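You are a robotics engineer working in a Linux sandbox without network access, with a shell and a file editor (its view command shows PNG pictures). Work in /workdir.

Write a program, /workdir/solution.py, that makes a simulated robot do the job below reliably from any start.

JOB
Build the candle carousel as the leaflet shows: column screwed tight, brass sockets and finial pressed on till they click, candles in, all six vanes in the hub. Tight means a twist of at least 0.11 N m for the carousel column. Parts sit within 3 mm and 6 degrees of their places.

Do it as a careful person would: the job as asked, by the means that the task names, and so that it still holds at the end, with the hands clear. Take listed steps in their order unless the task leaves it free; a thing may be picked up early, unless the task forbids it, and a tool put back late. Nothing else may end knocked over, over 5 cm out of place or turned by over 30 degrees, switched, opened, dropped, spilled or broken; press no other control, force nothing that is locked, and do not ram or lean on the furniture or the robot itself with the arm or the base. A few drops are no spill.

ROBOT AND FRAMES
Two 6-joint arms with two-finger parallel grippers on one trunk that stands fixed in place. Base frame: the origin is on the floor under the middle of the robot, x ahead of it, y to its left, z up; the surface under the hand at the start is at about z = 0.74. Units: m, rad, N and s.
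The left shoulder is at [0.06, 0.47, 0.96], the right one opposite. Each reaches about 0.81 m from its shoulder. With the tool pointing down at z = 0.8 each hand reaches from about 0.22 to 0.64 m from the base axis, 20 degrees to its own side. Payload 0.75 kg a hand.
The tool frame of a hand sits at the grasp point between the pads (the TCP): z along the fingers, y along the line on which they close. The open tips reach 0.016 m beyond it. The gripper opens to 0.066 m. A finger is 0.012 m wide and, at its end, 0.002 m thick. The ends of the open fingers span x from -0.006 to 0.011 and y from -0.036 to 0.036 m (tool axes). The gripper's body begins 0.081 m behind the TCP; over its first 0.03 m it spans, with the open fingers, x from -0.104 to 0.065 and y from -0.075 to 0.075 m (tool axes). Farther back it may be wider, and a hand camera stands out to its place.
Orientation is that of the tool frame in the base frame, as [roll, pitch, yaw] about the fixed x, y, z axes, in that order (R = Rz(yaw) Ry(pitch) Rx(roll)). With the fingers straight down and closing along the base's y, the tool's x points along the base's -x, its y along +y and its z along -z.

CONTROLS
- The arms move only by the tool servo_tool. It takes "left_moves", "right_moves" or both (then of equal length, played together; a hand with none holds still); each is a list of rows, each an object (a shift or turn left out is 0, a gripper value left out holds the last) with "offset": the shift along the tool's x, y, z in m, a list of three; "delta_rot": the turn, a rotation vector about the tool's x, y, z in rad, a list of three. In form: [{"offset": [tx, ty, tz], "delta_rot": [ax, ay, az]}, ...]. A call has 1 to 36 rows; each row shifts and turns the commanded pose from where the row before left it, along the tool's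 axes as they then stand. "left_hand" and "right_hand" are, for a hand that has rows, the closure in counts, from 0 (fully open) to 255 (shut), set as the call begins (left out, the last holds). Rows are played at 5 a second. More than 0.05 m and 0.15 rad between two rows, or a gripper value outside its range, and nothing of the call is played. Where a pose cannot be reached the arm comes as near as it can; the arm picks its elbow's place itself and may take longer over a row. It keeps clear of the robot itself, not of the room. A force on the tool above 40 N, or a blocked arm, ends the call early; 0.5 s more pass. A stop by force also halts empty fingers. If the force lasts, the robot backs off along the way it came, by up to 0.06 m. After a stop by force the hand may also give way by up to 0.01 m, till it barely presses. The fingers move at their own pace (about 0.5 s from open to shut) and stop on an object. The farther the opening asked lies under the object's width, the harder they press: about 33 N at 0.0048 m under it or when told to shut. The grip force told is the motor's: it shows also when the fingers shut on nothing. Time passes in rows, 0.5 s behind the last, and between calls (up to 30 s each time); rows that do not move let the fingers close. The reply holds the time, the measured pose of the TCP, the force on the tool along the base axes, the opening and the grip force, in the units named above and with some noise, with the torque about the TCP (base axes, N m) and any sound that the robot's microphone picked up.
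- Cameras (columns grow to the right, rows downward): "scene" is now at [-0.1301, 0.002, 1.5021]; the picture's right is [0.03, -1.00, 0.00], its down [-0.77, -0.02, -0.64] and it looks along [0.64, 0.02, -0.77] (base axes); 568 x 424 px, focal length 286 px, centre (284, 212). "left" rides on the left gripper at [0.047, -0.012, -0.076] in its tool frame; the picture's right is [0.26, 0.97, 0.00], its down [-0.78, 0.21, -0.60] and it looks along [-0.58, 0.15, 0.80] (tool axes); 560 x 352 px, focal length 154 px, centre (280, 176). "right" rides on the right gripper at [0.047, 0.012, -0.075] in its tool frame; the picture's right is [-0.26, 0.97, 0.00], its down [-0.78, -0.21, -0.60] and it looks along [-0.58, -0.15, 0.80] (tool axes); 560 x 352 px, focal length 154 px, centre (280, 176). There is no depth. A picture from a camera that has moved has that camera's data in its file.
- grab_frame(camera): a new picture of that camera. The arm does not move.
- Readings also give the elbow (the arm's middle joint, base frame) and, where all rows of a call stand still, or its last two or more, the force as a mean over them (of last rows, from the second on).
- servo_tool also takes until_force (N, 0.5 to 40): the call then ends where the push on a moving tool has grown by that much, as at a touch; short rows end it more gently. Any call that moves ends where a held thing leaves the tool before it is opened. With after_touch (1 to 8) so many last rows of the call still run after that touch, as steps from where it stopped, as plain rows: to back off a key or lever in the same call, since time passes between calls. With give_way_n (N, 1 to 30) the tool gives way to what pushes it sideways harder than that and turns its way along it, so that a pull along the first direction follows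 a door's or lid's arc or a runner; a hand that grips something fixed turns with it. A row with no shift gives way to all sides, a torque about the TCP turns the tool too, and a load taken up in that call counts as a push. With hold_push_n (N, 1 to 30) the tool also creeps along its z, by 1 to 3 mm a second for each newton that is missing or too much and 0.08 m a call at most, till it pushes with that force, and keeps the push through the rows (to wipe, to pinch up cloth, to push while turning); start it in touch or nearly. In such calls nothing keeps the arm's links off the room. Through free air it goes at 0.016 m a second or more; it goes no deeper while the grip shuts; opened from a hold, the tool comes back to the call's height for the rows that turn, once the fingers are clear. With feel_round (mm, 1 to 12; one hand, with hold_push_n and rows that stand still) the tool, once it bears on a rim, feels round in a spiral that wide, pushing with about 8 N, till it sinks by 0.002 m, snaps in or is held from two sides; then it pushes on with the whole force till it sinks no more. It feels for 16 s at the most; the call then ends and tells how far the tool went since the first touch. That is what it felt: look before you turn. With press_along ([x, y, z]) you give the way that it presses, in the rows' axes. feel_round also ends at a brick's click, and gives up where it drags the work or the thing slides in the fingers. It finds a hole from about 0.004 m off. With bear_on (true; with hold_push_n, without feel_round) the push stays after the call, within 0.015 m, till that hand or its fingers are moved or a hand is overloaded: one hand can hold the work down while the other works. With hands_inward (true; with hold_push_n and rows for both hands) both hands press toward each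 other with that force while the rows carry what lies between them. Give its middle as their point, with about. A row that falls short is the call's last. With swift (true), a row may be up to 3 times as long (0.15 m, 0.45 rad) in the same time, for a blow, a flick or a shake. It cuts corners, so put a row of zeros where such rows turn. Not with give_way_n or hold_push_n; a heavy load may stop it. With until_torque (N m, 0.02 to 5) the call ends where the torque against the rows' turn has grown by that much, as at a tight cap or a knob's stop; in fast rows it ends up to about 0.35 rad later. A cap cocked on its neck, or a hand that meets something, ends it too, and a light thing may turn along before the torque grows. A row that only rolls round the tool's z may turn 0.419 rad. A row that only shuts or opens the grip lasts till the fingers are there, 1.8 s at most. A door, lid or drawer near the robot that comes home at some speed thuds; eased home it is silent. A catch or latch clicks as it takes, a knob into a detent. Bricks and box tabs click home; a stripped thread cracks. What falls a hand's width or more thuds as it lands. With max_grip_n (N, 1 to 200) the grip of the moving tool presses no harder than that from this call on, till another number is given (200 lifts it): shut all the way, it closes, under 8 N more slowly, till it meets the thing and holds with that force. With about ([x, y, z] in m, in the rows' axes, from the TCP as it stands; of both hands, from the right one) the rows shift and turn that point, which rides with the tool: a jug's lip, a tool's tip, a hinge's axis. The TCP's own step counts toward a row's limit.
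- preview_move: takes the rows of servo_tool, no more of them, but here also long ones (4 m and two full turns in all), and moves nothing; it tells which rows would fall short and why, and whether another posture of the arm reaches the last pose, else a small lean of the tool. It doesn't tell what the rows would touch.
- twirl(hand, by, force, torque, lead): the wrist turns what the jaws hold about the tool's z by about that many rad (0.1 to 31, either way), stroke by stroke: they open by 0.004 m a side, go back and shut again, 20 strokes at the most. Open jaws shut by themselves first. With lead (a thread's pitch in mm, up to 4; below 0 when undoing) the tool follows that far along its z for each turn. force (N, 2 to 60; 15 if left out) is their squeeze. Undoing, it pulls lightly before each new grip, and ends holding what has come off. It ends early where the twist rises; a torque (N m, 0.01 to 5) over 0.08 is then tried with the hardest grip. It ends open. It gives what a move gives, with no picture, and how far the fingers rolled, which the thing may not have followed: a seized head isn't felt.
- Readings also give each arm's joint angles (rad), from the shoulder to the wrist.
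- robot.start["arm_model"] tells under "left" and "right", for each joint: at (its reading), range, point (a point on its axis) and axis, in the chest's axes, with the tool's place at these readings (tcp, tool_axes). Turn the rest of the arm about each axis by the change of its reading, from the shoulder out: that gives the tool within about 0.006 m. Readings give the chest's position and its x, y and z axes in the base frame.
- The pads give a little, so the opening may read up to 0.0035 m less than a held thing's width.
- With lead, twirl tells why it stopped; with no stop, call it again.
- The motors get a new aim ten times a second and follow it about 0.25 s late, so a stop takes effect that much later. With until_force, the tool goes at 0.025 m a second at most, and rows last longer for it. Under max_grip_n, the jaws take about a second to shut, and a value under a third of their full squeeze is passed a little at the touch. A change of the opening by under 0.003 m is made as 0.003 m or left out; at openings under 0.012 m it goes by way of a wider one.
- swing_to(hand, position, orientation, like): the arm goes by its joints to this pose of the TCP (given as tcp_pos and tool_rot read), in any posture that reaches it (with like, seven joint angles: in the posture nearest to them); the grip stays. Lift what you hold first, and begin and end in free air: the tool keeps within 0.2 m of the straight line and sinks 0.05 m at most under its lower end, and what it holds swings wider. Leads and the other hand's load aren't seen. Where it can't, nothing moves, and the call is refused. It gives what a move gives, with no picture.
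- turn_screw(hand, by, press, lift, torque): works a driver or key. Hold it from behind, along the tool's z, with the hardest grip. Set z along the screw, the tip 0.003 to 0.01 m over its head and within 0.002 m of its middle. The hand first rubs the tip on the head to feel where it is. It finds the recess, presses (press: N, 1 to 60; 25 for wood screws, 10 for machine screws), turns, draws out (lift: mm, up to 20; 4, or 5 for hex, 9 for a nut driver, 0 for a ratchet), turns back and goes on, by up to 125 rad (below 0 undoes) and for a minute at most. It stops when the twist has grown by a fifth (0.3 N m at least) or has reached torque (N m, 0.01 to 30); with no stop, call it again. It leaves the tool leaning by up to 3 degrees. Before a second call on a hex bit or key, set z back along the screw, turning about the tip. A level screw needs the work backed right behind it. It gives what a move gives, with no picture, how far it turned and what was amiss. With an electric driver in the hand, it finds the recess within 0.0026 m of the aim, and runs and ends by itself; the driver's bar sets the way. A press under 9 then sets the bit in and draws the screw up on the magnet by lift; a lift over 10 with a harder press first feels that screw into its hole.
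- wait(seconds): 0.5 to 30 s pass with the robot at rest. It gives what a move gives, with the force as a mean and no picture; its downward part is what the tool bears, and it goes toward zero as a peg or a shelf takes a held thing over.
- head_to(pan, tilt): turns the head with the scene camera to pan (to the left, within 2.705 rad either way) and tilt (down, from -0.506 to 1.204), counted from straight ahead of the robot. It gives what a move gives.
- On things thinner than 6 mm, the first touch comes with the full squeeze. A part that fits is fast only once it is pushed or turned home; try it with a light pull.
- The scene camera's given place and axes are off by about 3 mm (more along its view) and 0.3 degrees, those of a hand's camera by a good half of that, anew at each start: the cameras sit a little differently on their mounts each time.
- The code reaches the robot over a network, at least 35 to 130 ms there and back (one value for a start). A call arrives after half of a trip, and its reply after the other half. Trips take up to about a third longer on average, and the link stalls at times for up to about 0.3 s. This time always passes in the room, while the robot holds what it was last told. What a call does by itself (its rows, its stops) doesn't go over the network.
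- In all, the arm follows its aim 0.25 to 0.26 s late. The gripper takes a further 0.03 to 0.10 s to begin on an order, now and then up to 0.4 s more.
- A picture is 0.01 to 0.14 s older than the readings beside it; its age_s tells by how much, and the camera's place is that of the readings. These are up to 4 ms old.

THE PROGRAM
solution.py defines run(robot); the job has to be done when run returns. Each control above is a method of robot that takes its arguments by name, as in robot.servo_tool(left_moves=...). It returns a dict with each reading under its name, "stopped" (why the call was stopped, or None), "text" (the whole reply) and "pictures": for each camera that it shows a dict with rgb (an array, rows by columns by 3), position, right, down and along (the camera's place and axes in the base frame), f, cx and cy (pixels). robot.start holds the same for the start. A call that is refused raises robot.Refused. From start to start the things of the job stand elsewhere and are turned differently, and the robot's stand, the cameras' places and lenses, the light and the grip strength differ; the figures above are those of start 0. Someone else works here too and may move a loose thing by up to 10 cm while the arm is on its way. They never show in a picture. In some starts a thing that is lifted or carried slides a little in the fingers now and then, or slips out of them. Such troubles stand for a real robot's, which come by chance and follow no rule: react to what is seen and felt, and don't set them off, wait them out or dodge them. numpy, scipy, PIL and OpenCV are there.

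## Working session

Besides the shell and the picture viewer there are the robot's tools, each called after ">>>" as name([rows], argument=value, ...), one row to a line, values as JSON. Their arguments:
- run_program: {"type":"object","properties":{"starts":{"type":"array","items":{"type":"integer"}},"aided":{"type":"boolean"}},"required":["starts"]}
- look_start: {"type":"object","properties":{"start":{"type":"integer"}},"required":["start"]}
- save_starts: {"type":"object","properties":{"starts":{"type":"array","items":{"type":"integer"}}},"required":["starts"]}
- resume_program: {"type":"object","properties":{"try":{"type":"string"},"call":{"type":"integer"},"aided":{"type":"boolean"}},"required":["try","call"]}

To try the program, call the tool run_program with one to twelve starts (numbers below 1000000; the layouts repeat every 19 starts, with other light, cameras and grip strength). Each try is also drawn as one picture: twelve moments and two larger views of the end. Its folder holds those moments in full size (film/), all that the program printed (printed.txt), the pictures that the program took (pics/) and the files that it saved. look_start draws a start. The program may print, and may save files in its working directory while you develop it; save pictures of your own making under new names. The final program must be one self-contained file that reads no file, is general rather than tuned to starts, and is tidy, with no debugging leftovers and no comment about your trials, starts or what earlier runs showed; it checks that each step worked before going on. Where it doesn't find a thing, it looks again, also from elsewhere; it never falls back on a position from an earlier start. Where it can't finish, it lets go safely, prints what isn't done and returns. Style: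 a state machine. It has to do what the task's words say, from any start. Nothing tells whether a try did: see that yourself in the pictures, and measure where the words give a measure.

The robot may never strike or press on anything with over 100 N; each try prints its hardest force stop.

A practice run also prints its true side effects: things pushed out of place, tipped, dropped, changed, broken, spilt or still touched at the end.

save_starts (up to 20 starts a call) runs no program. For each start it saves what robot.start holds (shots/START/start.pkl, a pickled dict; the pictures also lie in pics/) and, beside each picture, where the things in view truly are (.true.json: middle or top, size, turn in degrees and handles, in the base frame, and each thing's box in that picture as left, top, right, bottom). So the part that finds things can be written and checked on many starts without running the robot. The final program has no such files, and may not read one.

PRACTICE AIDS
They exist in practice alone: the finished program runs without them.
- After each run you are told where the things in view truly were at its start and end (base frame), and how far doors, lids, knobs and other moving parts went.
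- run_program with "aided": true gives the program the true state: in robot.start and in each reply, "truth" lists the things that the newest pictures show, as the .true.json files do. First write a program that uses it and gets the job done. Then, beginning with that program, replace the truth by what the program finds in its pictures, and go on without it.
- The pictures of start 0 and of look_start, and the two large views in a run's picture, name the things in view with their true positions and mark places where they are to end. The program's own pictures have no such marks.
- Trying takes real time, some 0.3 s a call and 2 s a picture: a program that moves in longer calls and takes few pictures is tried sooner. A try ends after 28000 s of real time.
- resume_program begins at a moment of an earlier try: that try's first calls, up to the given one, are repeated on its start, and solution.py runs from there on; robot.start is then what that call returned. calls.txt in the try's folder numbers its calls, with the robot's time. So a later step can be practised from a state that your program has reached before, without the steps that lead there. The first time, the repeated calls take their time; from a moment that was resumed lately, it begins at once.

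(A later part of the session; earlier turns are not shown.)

>>> run_program(starts=[23,26,28,31,20,25,30,33], aided=true)

```text
start 23: the program ran to its end; ended at 1720 s after 1104 calls; force stops 2, the hardest at 45 N; side effects: none; picture: runs/036_start23/film.png
truly, at the start (base frame, m): carousel foot middle [0.603, 0.18, 0.766], turned -90.0 degrees; chime candle middle [0.443, -0.15, 0.79], turned -90.0 degrees; chime candle middle [0.513, -0.15, 0.79], turned -90.0 degrees; chime candle middle [0.583, -0.15, 0.79], turned -90.0 degrees; chime candle middle [0.653, -0.15, 0.79], turned -90.0 degrees; fan hub middle [0.487, -0.209, 0.761], turned 9.0 degrees; fan vane middle [0.443, 0.571, 0.751], turned -159.0 degrees; fan vane middle [0.368, 0.377, 0.749], turned -81.0 degrees; fan vane middle [0.463, 0.35, 0.764], turned 0.0 degrees; fan vane middle [0.645, 0.531, 0.753], turned -116.0 degrees; fan vane middle [0.618, 0.425, 0.764], turned 0.0 degrees; fan vane middle [0.618, 0.35, 0.764], turned 0.0 degrees; carousel column middle [0.375, 0.078, 0.761], turned 87.0 degrees; candle socket middle [0.407, 0.26, 0.763], turned 91.0 degrees; candle socket middle [0.524, 0.046, 0.763], turned -150.0 degrees; candle socket middle [0.657, -0.19, 0.763], turned 141.0 degrees
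truly, at the end (base frame, m): carousel foot middle [0.539, 0.048, 0.786], turned 69.0 degrees; chime candle middle [0.443, -0.15, 0.79], turned -90.0 degrees; chime candle middle [0.513, -0.15, 0.79], turned -90.0 degrees; chime candle middle [0.583, -0.15, 0.79], turned -90.0 degrees; fan hub middle [0.567, 0.073, 0.934], turned 171.0 degrees; fan vane middle [0.522, 0.236, 0.757], turned -34.0 degrees; fan vane middle [0.504, 0.085, 0.952], turned 171.0 degrees; fan vane middle [0.545, 0.136, 0.936], turned 111.0 degrees; fan vane middle [0.644, 0.531, 0.753], turned -116.0 degrees; fan vane middle [0.529, 0.025, 0.96], turned -128.0 degrees; fan vane middle [0.608, 0.125, 0.926], turned 52.0 degrees; carousel column middle [0.556, 0.063, 0.876], turned 31.0 degrees; candle socket middle [0.494, 0.462, 0.763], turned 99.0 degrees; candle socket middle [0.657, -0.19, 0.763], turned 141.0 degrees; candle socket middle [0.45, -0.106, 0.763], turned 97.0 degrees; candle carousel work board middle [0.548, 0.18, 0.753], turned -90.0 degrees
approach: there is no clear way
set_down: stopped in row 3 (left hand): the force on the tool passed its limit at 41 N (the readings are from after the stop); the commanded pose is now the measured one
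set_down: stopped in row 26 (left hand): the force on the tool passed its limit at 45 N (the readings are from after the stop); the commanded pose is now the measured one
stopped at 1104
calls 1104 3148s cpu 199s

start 26: the program ran to its end; ended at 2129 s after 1318 calls; force stops 0; side effects: none; picture: runs/036_start26/film.png
truly, at the start (base frame, m): carousel foot middle [0.553, 0.03, 0.766], turned -90.0 degrees; chime candle middle [0.393, -0.3, 0.79], turned -90.0 degrees; chime candle middle [0.463, -0.3, 0.79], turned -90.0 degrees; chime candle middle [0.533, -0.3, 0.79], turned -90.0 degrees; chime candle middle [0.603, -0.3, 0.79], turned -90.0 degrees; fan hub middle [0.329, -0.373, 0.757], turned 147.0 degrees; fan vane middle [0.342, 0.387, 0.751], turned 30.0 degrees; fan vane middle [0.478, 0.481, 0.746], turned 14.0 degrees; fan vane middle [0.363, 0.126, 0.753], turned -37.0 degrees; fan vane middle [0.568, 0.35, 0.764], turned 0.0 degrees; fan vane middle [0.731, 0.291, 0.746], turned 140.0 degrees; fan vane middle [0.568, 0.2, 0.764], turned 0.0 degrees; carousel column middle [0.386, 0.017, 0.764], turned -176.0 degrees; candle socket middle [0.669, -0.209, 0.754], turned -70.0 degrees; candle socket middle [0.669, -0.328, 0.754], turned 119.0 degrees; candle socket middle [0.445, -0.118, 0.763], turned -89.0 degrees
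truly, at the end (base frame, m): carousel foot middle [0.473, -0.063, 0.766], turned -74.0 degrees; chime candle middle [0.393, -0.3, 0.79], turned -90.0 degrees; chime candle middle [0.471, -0.359, 0.757], turned -173.0 degrees; chime candle middle [0.533, -0.299, 0.79], turned -105.0 degrees; chime candle middle [0.603, -0.3, 0.79], turned -90.0 degrees; fan hub middle [0.473, -0.063, 0.919], turned -90.0 degrees; fan vane middle [0.53, -0.029, 0.929], turned 30.0 degrees; fan vane middle [0.473, -0.129, 0.929], turned -89.0 degrees; fan vane middle [0.415, -0.03, 0.928], turned 151.0 degrees; fan vane middle [0.416, -0.097, 0.928], turned -149.0 degrees; fan vane middle [0.381, -0.137, 0.762], turned 73.0 degrees; fan vane middle [0.473, 0.003, 0.928], turned 90.0 degrees; carousel column middle [0.473, -0.063, 0.86], turned 95.0 degrees; candle socket middle [0.67, -0.328, 0.754], turned 119.0 degrees; candle socket middle [0.425, -0.398, 0.753], turned 110.0 degrees; brass finial middle [0.368, 0.023, 0.764], turned -176.0 degrees
seek: stopped in row 4 (left hand): the held thing left the tool; the commanded pose is now the measured one
stopped at 1318
calls 1318 3244s cpu 309s

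start 28: the program ran to its end; ended at 1839 s after 1235 calls; force stops 0; side effects: none; picture: runs/036_start28/film.png
truly, at the start (base frame, m): carousel foot middle [0.503, -0.07, 0.766], turned -90.0 degrees; chime candle middle [0.343, -0.4, 0.79], turned -90.0 degrees; chime candle middle [0.413, -0.4, 0.79], turned -90.0 degrees; chime candle middle [0.483, -0.4, 0.79], turned -90.0 degrees; chime candle middle [0.553, -0.4, 0.79], turned -90.0 degrees; fan hub middle [0.28, -0.343, 0.759], turned -72.0 degrees; fan vane middle [0.363, 0.25, 0.764], turned 0.0 degrees; fan vane middle [0.363, 0.175, 0.764], turned 0.0 degrees; fan vane middle [0.404, 0.378, 0.746], turned 143.0 degrees; fan vane middle [0.518, 0.25, 0.764], turned 0.0 degrees; fan vane middle [0.518, 0.175, 0.764], turned 0.0 degrees; fan vane middle [0.518, 0.1, 0.764], turned 0.0 degrees; carousel column middle [0.642, -0.408, 0.754], turned -36.0 degrees; candle socket middle [0.276, -0.24, 0.754], turned 92.0 degrees; candle socket middle [0.324, -0.178, 0.763], turned 37.0 degrees; candle socket middle [0.481, -0.495, 0.753], turned 152.0 degrees
truly, at the end (base frame, m): carousel foot middle [0.471, -0.2, 0.766], turned -63.0 degrees; chime candle middle [0.343, -0.4, 0.79], turned -90.0 degrees; chime candle middle [0.413, -0.4, 0.79], turned -90.0 degrees; chime candle middle [0.483, -0.4, 0.79], turned -90.0 degrees; chime candle middle [0.553, -0.4, 0.79], turned -90.0 degrees; fan hub middle [0.471, -0.201, 0.919], turned -41.0 degrees; fan vane middle [0.422, -0.157, 0.928], turned 139.0 degrees; fan vane middle [0.458, -0.266, 0.928], turned -101.0 degrees; fan vane middle [0.409, -0.222, 0.928], turned -161.0 degrees; fan vane middle [0.485, -0.136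, 0.928], turned 79.0 degrees; fan vane middle [0.534, -0.179, 0.928], turned 19.0 degrees; fan vane middle [0.521, -0.245, 0.928], turned -41.0 degrees; carousel column middle [0.471, -0.2, 0.86], turned 165.0 degrees; candle socket middle [0.275, -0.239, 0.754], turned 93.0 degrees; candle socket middle [0.324, -0.178, 0.763], turned 37.0 degrees; candle socket middle [0.481, -0.495, 0.753], turned 152.0 degrees
The carousel is built.
calls 1235 2871s cpu 173s

start 31: the program ran to its end; ended at 1919 s after 1307 calls; force stops 0; side effects: none; picture: runs/036_start31/film.png
truly, at the start (base frame, m): carousel foot middle [0.553, 0.03, 0.766], turned -90.0 degrees; chime candle middle [0.393, -0.3, 0.79], turned -90.0 degrees; chime candle middle [0.463, -0.3, 0.79], turned -90.0 degrees; chime candle middle [0.533, -0.3, 0.79], turned -90.0 degrees; chime candle middle [0.603, -0.3, 0.79], turned -90.0 degrees; fan hub middle [0.477, -0.386, 0.75], turned -151.0 degrees; fan vane middle [0.32, 0.337, 0.747], turned 87.0 degrees; fan vane middle [0.342, 0.057, 0.753], turned -67.0 degrees; fan vane middle [0.323, 0.194, 0.751], turned 67.0 degrees; fan vane middle [0.568, 0.35, 0.764], turned 0.0 degrees; fan vane middle [0.568, 0.275, 0.764], turned 0.0 degrees; fan vane middle [0.568, 0.2, 0.764], turned 0.0 degrees; carousel column middle [0.646, -0.098, 0.764], turned 142.0 degrees; candle socket middle [0.308, -0.178, 0.753], turned 88.0 degrees; candle socket middle [0.463, -0.15, 0.763], turned 47.0 degrees; candle socket middle [0.373, -0.125, 0.763], turned 177.0 degrees
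truly, at the end (base frame, m): carousel foot middle [0.455, -0.157, 0.766], turned 145.0 degrees; chime candle middle [0.393, -0.3, 0.79], turned -90.0 degrees; chime candle middle [0.463, -0.3, 0.79], turned -90.0 degrees; chime candle middle [0.533, -0.299, 0.79], turned -90.0 degrees; chime candle middle [0.603, -0.299, 0.79], turned -90.0 degrees; fan hub middle [0.455, -0.157, 0.919], turned -35.0 degrees; fan vane middle [0.456, 0.147, 0.763], turned -73.0 degrees; fan vane middle [0.516, -0.128, 0.927], turned 25.0 degrees; fan vane middle [0.51, -0.194, 0.928], turned -35.0 degrees; fan vane middle [0.45, -0.223, 0.929], turned -95.0 degrees; fan vane middle [0.401, -0.119, 0.929], turned 145.0 degrees; fan vane middle [0.461, -0.091, 0.928], turned 86.0 degrees; carousel column middle [0.455, -0.157, 0.86], turned 11.0 degrees; candle socket middle [0.308, -0.178, 0.753], turned 88.0 degrees; candle socket middle [0.562, -0.234, 0.763], turned 25.0 degrees; candle socket middle [0.413, -0.024, 0.763], turned -179.0 degrees
Not done: vane, finial
calls 1307 2760s cpu 227s

start 20: the program ran to its end; ended at 2007 s after 1410 calls; force stops 0; side effects: none; picture: runs/036_start20/film.png
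truly, at the start (base frame, m): carousel foot middle [0.503, -0.02, 0.766], turned -90.0 degrees; chime candle middle [0.343, -0.35, 0.79], turned -90.0 degrees; chime candle middle [0.413, -0.35, 0.79], turned -90.0 degrees; chime candle middle [0.483, -0.35, 0.79], turned -90.0 degrees; chime candle middle [0.553, -0.35, 0.79], turned -90.0 degrees; fan hub middle [0.298, -0.007, 0.761], turned -81.0 degrees; fan vane middle [0.414, 0.435, 0.746], turned 148.0 degrees; fan vane middle [0.363, 0.225, 0.764], turned 0.0 degrees; fan vane middle [0.302, 0.101, 0.753], turned -57.0 degrees; fan vane middle [0.518, 0.3, 0.764], turned 0.0 degrees; fan vane middle [0.518, 0.225, 0.764], turned 0.0 degrees; fan vane middle [0.518, 0.15, 0.764], turned 0.0 degrees; carousel column middle [0.643, -0.175, 0.754], turned 8.0 degrees; candle socket middle [0.62, -0.345, 0.755], turned -114.0 degrees; candle socket middle [0.468, -0.404, 0.763], turned 4.0 degrees; candle socket middle [0.51, -0.156, 0.763], turned -153.0 degrees
truly, at the end (base frame, m): carousel foot middle [0.367, -0.189, 0.766], turned 178.0 degrees; chime candle middle [0.412, -0.147, 0.819], turned -128.0 degrees; chime candle middle [0.408, -0.235, 0.819], turned -129.0 degrees; chime candle middle [0.325, -0.143, 0.819], turned 29.0 degrees; fan hub middle [0.367, -0.189, 0.919], turned -111.0 degrees; fan vane middle [0.301, -0.2, 0.928], turned -171.0 degrees; fan vane middle [0.409, -0.24, 0.928], turned -51.0 degrees; fan vane middle [0.432, -0.178, 0.928], turned 9.0 degrees; fan vane middle [0.325, -0.138, 0.928], turned 129.0 degrees; fan vane middle [0.344, -0.251, 0.928], turned -111.0 degrees; fan vane middle [0.39, -0.127, 0.928], turned 69.0 degrees; carousel column middle [0.367,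 -0.189, 0.86], turned 161.0 degrees; candle socket middle [0.321, -0.231, 0.781], turned 80.0 degrees; candle socket middle [0.409, -0.235, 0.781], turned -132.0 degrees; candle socket middle [0.412, -0.147, 0.781], turned 140.0 degrees; candle socket middle [0.325, -0.144, 0.781], turned 21.0 degrees
mount: there is no clear way
mount: there is no clear way
stopped at 1410
calls 1410 3402s cpu 163s

start 25: the program ran to its end; ended at 2100 s after 1370 calls; force stops 0; side effects: cc vane5 on the floor; cc finial on the floor; picture: runs/036_start25/film.png
truly, at the start (base frame, m): carousel foot middle [0.503, -0.09, 0.766], turned -90.0 degrees; chime candle middle [0.343, -0.42, 0.79], turned -90.0 degrees; chime candle middle [0.413, -0.42, 0.79], turned -90.0 degrees; chime candle middle [0.483, -0.42, 0.79], turned -90.0 degrees; chime candle middle [0.553, -0.42, 0.79], turned -90.0 degrees; fan hub middle [0.587, -0.244, 0.761], turned 42.0 degrees; fan vane middle [0.42, 0.387, 0.746], turned 9.0 degrees; fan vane middle [0.363, 0.155, 0.764], turned 0.0 degrees; fan vane middle [0.363, 0.08, 0.764], turned 0.0 degrees; fan vane middle [0.518, 0.23, 0.764], turned 0.0 degrees; fan vane middle [0.518, 0.155, 0.764], turned 0.0 degrees; fan vane middle [0.518, 0.08, 0.764], turned 0.0 degrees; carousel column middle [0.346, -0.043, 0.764], turned 117.0 degrees; candle socket middle [0.335, -0.241, 0.763], turned -124.0 degrees; candle socket middle [0.444, -0.325, 0.763], turned 83.0 degrees; candle socket middle [0.504, -0.213, 0.763], turned -119.0 degrees
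truly, at the end (base frame, m): carousel foot middle [0.34, -0.173, 0.766], turned -173.0 degrees; chime candle middle [0.379, -0.124, 0.819], turned -103.0 degrees; chime candle middle [0.36, -0.318, 0.758], turned 88.0 degrees; chime candle middle [0.297, -0.226, 0.821], turned 65.0 degrees; chime candle middle [0.292, -0.135, 0.819], turned -88.0 degrees; fan hub middle [0.34, -0.173, 0.919], turned 140.0 degrees; fan vane middle [0.42, 0.387, 0.746], turned 9.0 degrees; fan vane middle [0.363, 0.155, 0.764], turned 0.0 degrees; fan vane middle [0.289, -0.131, 0.926], turned 140.0 degrees; fan vane middle [0.518, 0.23, 0.764], turned 0.0 degrees; fan vane middle [0.518, 0.155, 0.764], turned 0.0 degrees; fan vane middle [0.239, -0.978, 0.012], turned -140.0 degrees; carousel column middle [0.34, -0.173, 0.86], turned -10.0 degrees; candle socket middle [0.431, -0.306, 0.764], turned 133.0 degrees; candle socket middle [0.302, -0.223, 0.783], turned -85.0 degrees; candle socket middle [0.291, -0.135, 0.782], turned 152.0 degrees
set_down: there is no clear way
set_down: the hand has met something
Not done: socket, socket, socket, candle, candle, candle, candle, vane, vane, vane, vane, vane, finial
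calls 1370 3523s cpu 377s

start 30: the program ran to its end; ended at 1213 s after 871 calls; force stops 0; side effects: none; picture: runs/036_start30/film.png
truly, at the start (base frame, m): carousel foot middle [0.496, -0.012, 0.766], turned -89.0 degrees; chime candle middle [0.342, -0.344, 0.79], turned -89.0 degrees; chime candle middle [0.412, -0.343, 0.79], turned -89.0 degrees; chime candle middle [0.482, -0.342, 0.79], turned -89.0 degrees; chime candle middle [0.552, -0.341, 0.79], turned -89.0 degrees; fan hub middle [0.344, -0.084, 0.761], turned -56.0 degrees; fan vane middle [0.345, 0.388, 0.751], turned -153.0 degrees; fan vane middle [0.352, 0.231, 0.764], turned 1.0 degrees; fan vane middle [0.272, 0.039, 0.75], turned -88.0 degrees; fan vane middle [0.506, 0.308, 0.764], turned 1.0 degrees; fan vane middle [0.507, 0.233, 0.764], turned 1.0 degrees; fan vane middle [0.508, 0.159, 0.764], turned 1.0 degrees; carousel column middle [0.359, 0.084, 0.764], turned -159.0 degrees; candle socket middle [0.36, -0.179, 0.763], turned -110.0 degrees; candle socket middle [0.3, -0.307, 0.763], turned 66.0 degrees; candle socket middle [0.63, -0.397, 0.753], turned -84.0 degrees
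truly, at the end (base frame, m): carousel foot middle [0.493, -0.192, 0.772], turned -147.0 degrees; chime candle middle [0.343, -0.344, 0.79], turned -89.0 degrees; chime candle middle [0.413, -0.343, 0.79], turned -89.0 degrees; chime candle middle [0.483, -0.341, 0.79], turned -89.0 degrees; chime candle middle [0.553, -0.34, 0.79], turned -89.0 degrees; fan hub middle [0.345, -0.084, 0.761], turned -56.0 degrees; fan vane middle [0.345, 0.388, 0.751], turned -153.0 degrees; fan vane middle [0.353, 0.231, 0.764], turned 1.0 degrees; fan vane middle [0.271, 0.039, 0.749], turned -90.0 degrees; fan vane middle [0.506, 0.309, 0.764], turned 1.0 degrees; fan vane middle [0.508, 0.234, 0.764], turned 1.0 degrees; fan vane middle [0.509, 0.159, 0.764], turned 1.0 degrees; carousel column middle [0.405, -0.018, 0.764], turned 65.0 degrees; candle socket middle [0.361, -0.179, 0.763], turned -110.0 degrees; candle socket middle [0.301, -0.307, 0.763], turned 66.0 degrees; candle socket middle [0.63, -0.397, 0.753], turned -84.0 degrees
set_down: the hand has met something
set_down: the hand has met something
mount: stopped in row 4 (right hand): the held thing left the tool; the commanded pose is now the measured one
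Not done: column, socket, socket, socket, socket, candle, candle, candle, candle, hub, vane, vane, vane, vane, vane, vane, finial, tightening the column
calls 871 2649s cpu 117s

start 33: the program ran to its end; ended at 1410 s after 883 calls; force stops 4, the hardest at 53 N; side effects: cc cup3 is still touched; picture: runs/036_start33/film.png
truly, at the start (base frame, m): carousel foot middle [0.503, 0.08, 0.766], turned -90.0 degrees; chime candle middle [0.343, -0.25, 0.79], turned -90.0 degrees; chime candle middle [0.413, -0.25, 0.79], turned -90.0 degrees; chime candle middle [0.483, -0.25, 0.79], turned -90.0 degrees; chime candle middle [0.553, -0.25, 0.79], turned -90.0 degrees; fan hub middle [0.653, -0.253, 0.75], turned -118.0 degrees; fan vane middle [0.397, 0.447, 0.753], turned -140.0 degrees; fan vane middle [0.363, 0.325, 0.764], turned 0.0 degrees; fan vane middle [0.308, 0.203, 0.753], turned -38.0 degrees; fan vane middle [0.518, 0.4, 0.764], turned 0.0 degrees; fan vane middle [0.518, 0.325, 0.764], turned 0.0 degrees; fan vane middle [0.518, 0.25, 0.764], turned 0.0 degrees; carousel column middle [0.484, -0.136, 0.764], turned 51.0 degrees; candle socket middle [0.276, -0.048, 0.755], turned 92.0 degrees; candle socket middle [0.349, -0.286, 0.763], turned -80.0 degrees; candle socket middle [0.567, -0.346, 0.753], turned -21.0 degrees
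truly, at the end (base frame, m): carousel foot middle [0.566, -0.084, 0.826], turned 150.0 degrees; chime candle middle [0.541, -0.116, 0.757], turned 50.0 degrees; chime candle middle [0.522, -0.147, 0.758], turned 37.0 degrees; chime candle middle [0.554, -0.187, 0.757], turned -97.0 degrees; chime candle middle [0.289, -0.226, 0.758], turned 145.0 degrees; fan vane middle [0.395, 0.45, 0.753], turned -142.0 degrees; fan vane middle [0.357, 0.329, 0.764], turned -2.0 degrees; fan vane middle [0.298, 0.208, 0.753], turned -39.0 degrees; fan vane middle [0.514, 0.399, 0.764], turned -2.0 degrees; fan vane middle [0.512, 0.324, 0.764], turned -2.0 degrees; fan vane middle [0.51, 0.249, 0.764], turned -2.0 degrees; carousel column middle [0.58, -0.167, 0.783], turned -169.0 degrees; candle socket middle [0.51, -0.101, 0.802], turned 159.0 degrees; candle socket middle [0.581, -0.068, 0.765], turned 144.0 degrees; candle socket middle [0.64, -0.341, 0.753], turned -94.0 degrees; candle socket middle [0.556, -0.129, 0.87], turned 3.0 degrees
set_down: stopped in row 3 (right hand): the force on the tool passed its limit at 48 N (the readings are from after the stop); the commanded pose is now the measured one
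set_down: stopped in row 3 (right hand): the force on the tool passed its limit at 43 N (the readings are from after the stop); the commanded pose is now the measured one
set_down: stopped in row 2 (right hand): the force on the tool passed its limit at 53 N (the readings are from after the stop); the commanded pose is now the measured one
set_down: stopped in row 3 (right hand): the force on the tool passed its limit at 52 N (the readings are from after the stop); the commanded pose is now the measured one
set_down: the socket has left the fingers
stopped at 883
calls 883 2277s cpu 145s
```

```bash
cd /workdir; ls; ls dev; wc -l dev/m*.py; ls runs | tail -20; free -m; df -h . | tail -1
```

```text
dev
mont.py
pics
runs
shots
solution.py
start0
up.py
v
__pycache__
ba.py
base.py
data
dry.sh
dv.py
e1.py
e2.py
e3.py
e4.py
e5.py
e6.py
e7.py
ed.py
go.sh
hooks.py
lib.py
m1_kin.py
m2_cal.py
m3_shape.py
m4_world.py
m5_parts.py
m6_arm.py
m7_way.py
m8_find.py
m9_plan.py
ma_bench.py
mb_job.py
mk.sh
mk6.py
mkcal.py
mon.sh
old
old.py
p1.py
p10.py
p2.py
p3.py
p4.py
p5.py
p6.py
p7.py
p8.py
p9.py
plot.py
rec.py
rp.py
s1.py
sheet.py
sol.sh
t1.py
t2.py
t3.py
t4.py
t5.py
t6.py
t_K.py
t_a.py
t_cal.py
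t_cal2.py
t_cal3.py
t_cal4.py
t_cal5.py
t_cal6.py
t_col.py
t_col2.py
t_col3.py
t_col4.py
t_col5.py
t_det0.py
t_det1.py
t_dim1.py
t_dim2.py
t_dim3.py
t_dim4.py
t_dim5.py
t_err.py
t_fing.py
t_fit.py
t_fric.py
t_grip.py
t_hard.py
t_hit.py
t_ik.py
t_leaf.py
t_lev.py
t_map.py
t_mat.py
t_mount.py
t_ortho.py
t_plan.py
t_site.py
t_stat.py
t_steps.py
t_x.py
v.py
x1.py
   209 dev/m1_kin.py
   179 dev/m2_cal.py
   275 dev/m3_shape.py
    44 dev/m4_world.py
   110 dev/m5_parts.py
   219 dev/m6_arm.py
   133 dev/m7_way.py
   298 dev/m8_find.py
   223 dev/m9_plan.py
   159 dev/ma_bench.py
   500 dev/mb_job.py
    12 dev/mk6.py
     9 dev/mkcal.py
  2370 total
029_start3
030_start8
031_start8
032_start0
032_start10
032_start2
032_start3
032_start5
032_start8
033_start5
034_start5
035_start8
036_start20
036_start23
036_start25
036_start26
036_start28
036_start30
036_start31
036_start33
               total        used        free      shared  buff/cache   available
Mem:            3984         370        2864          13         989        3614
Swap:              0           0           0
/dev/vda        252G  6.7G   75G   9% /
```

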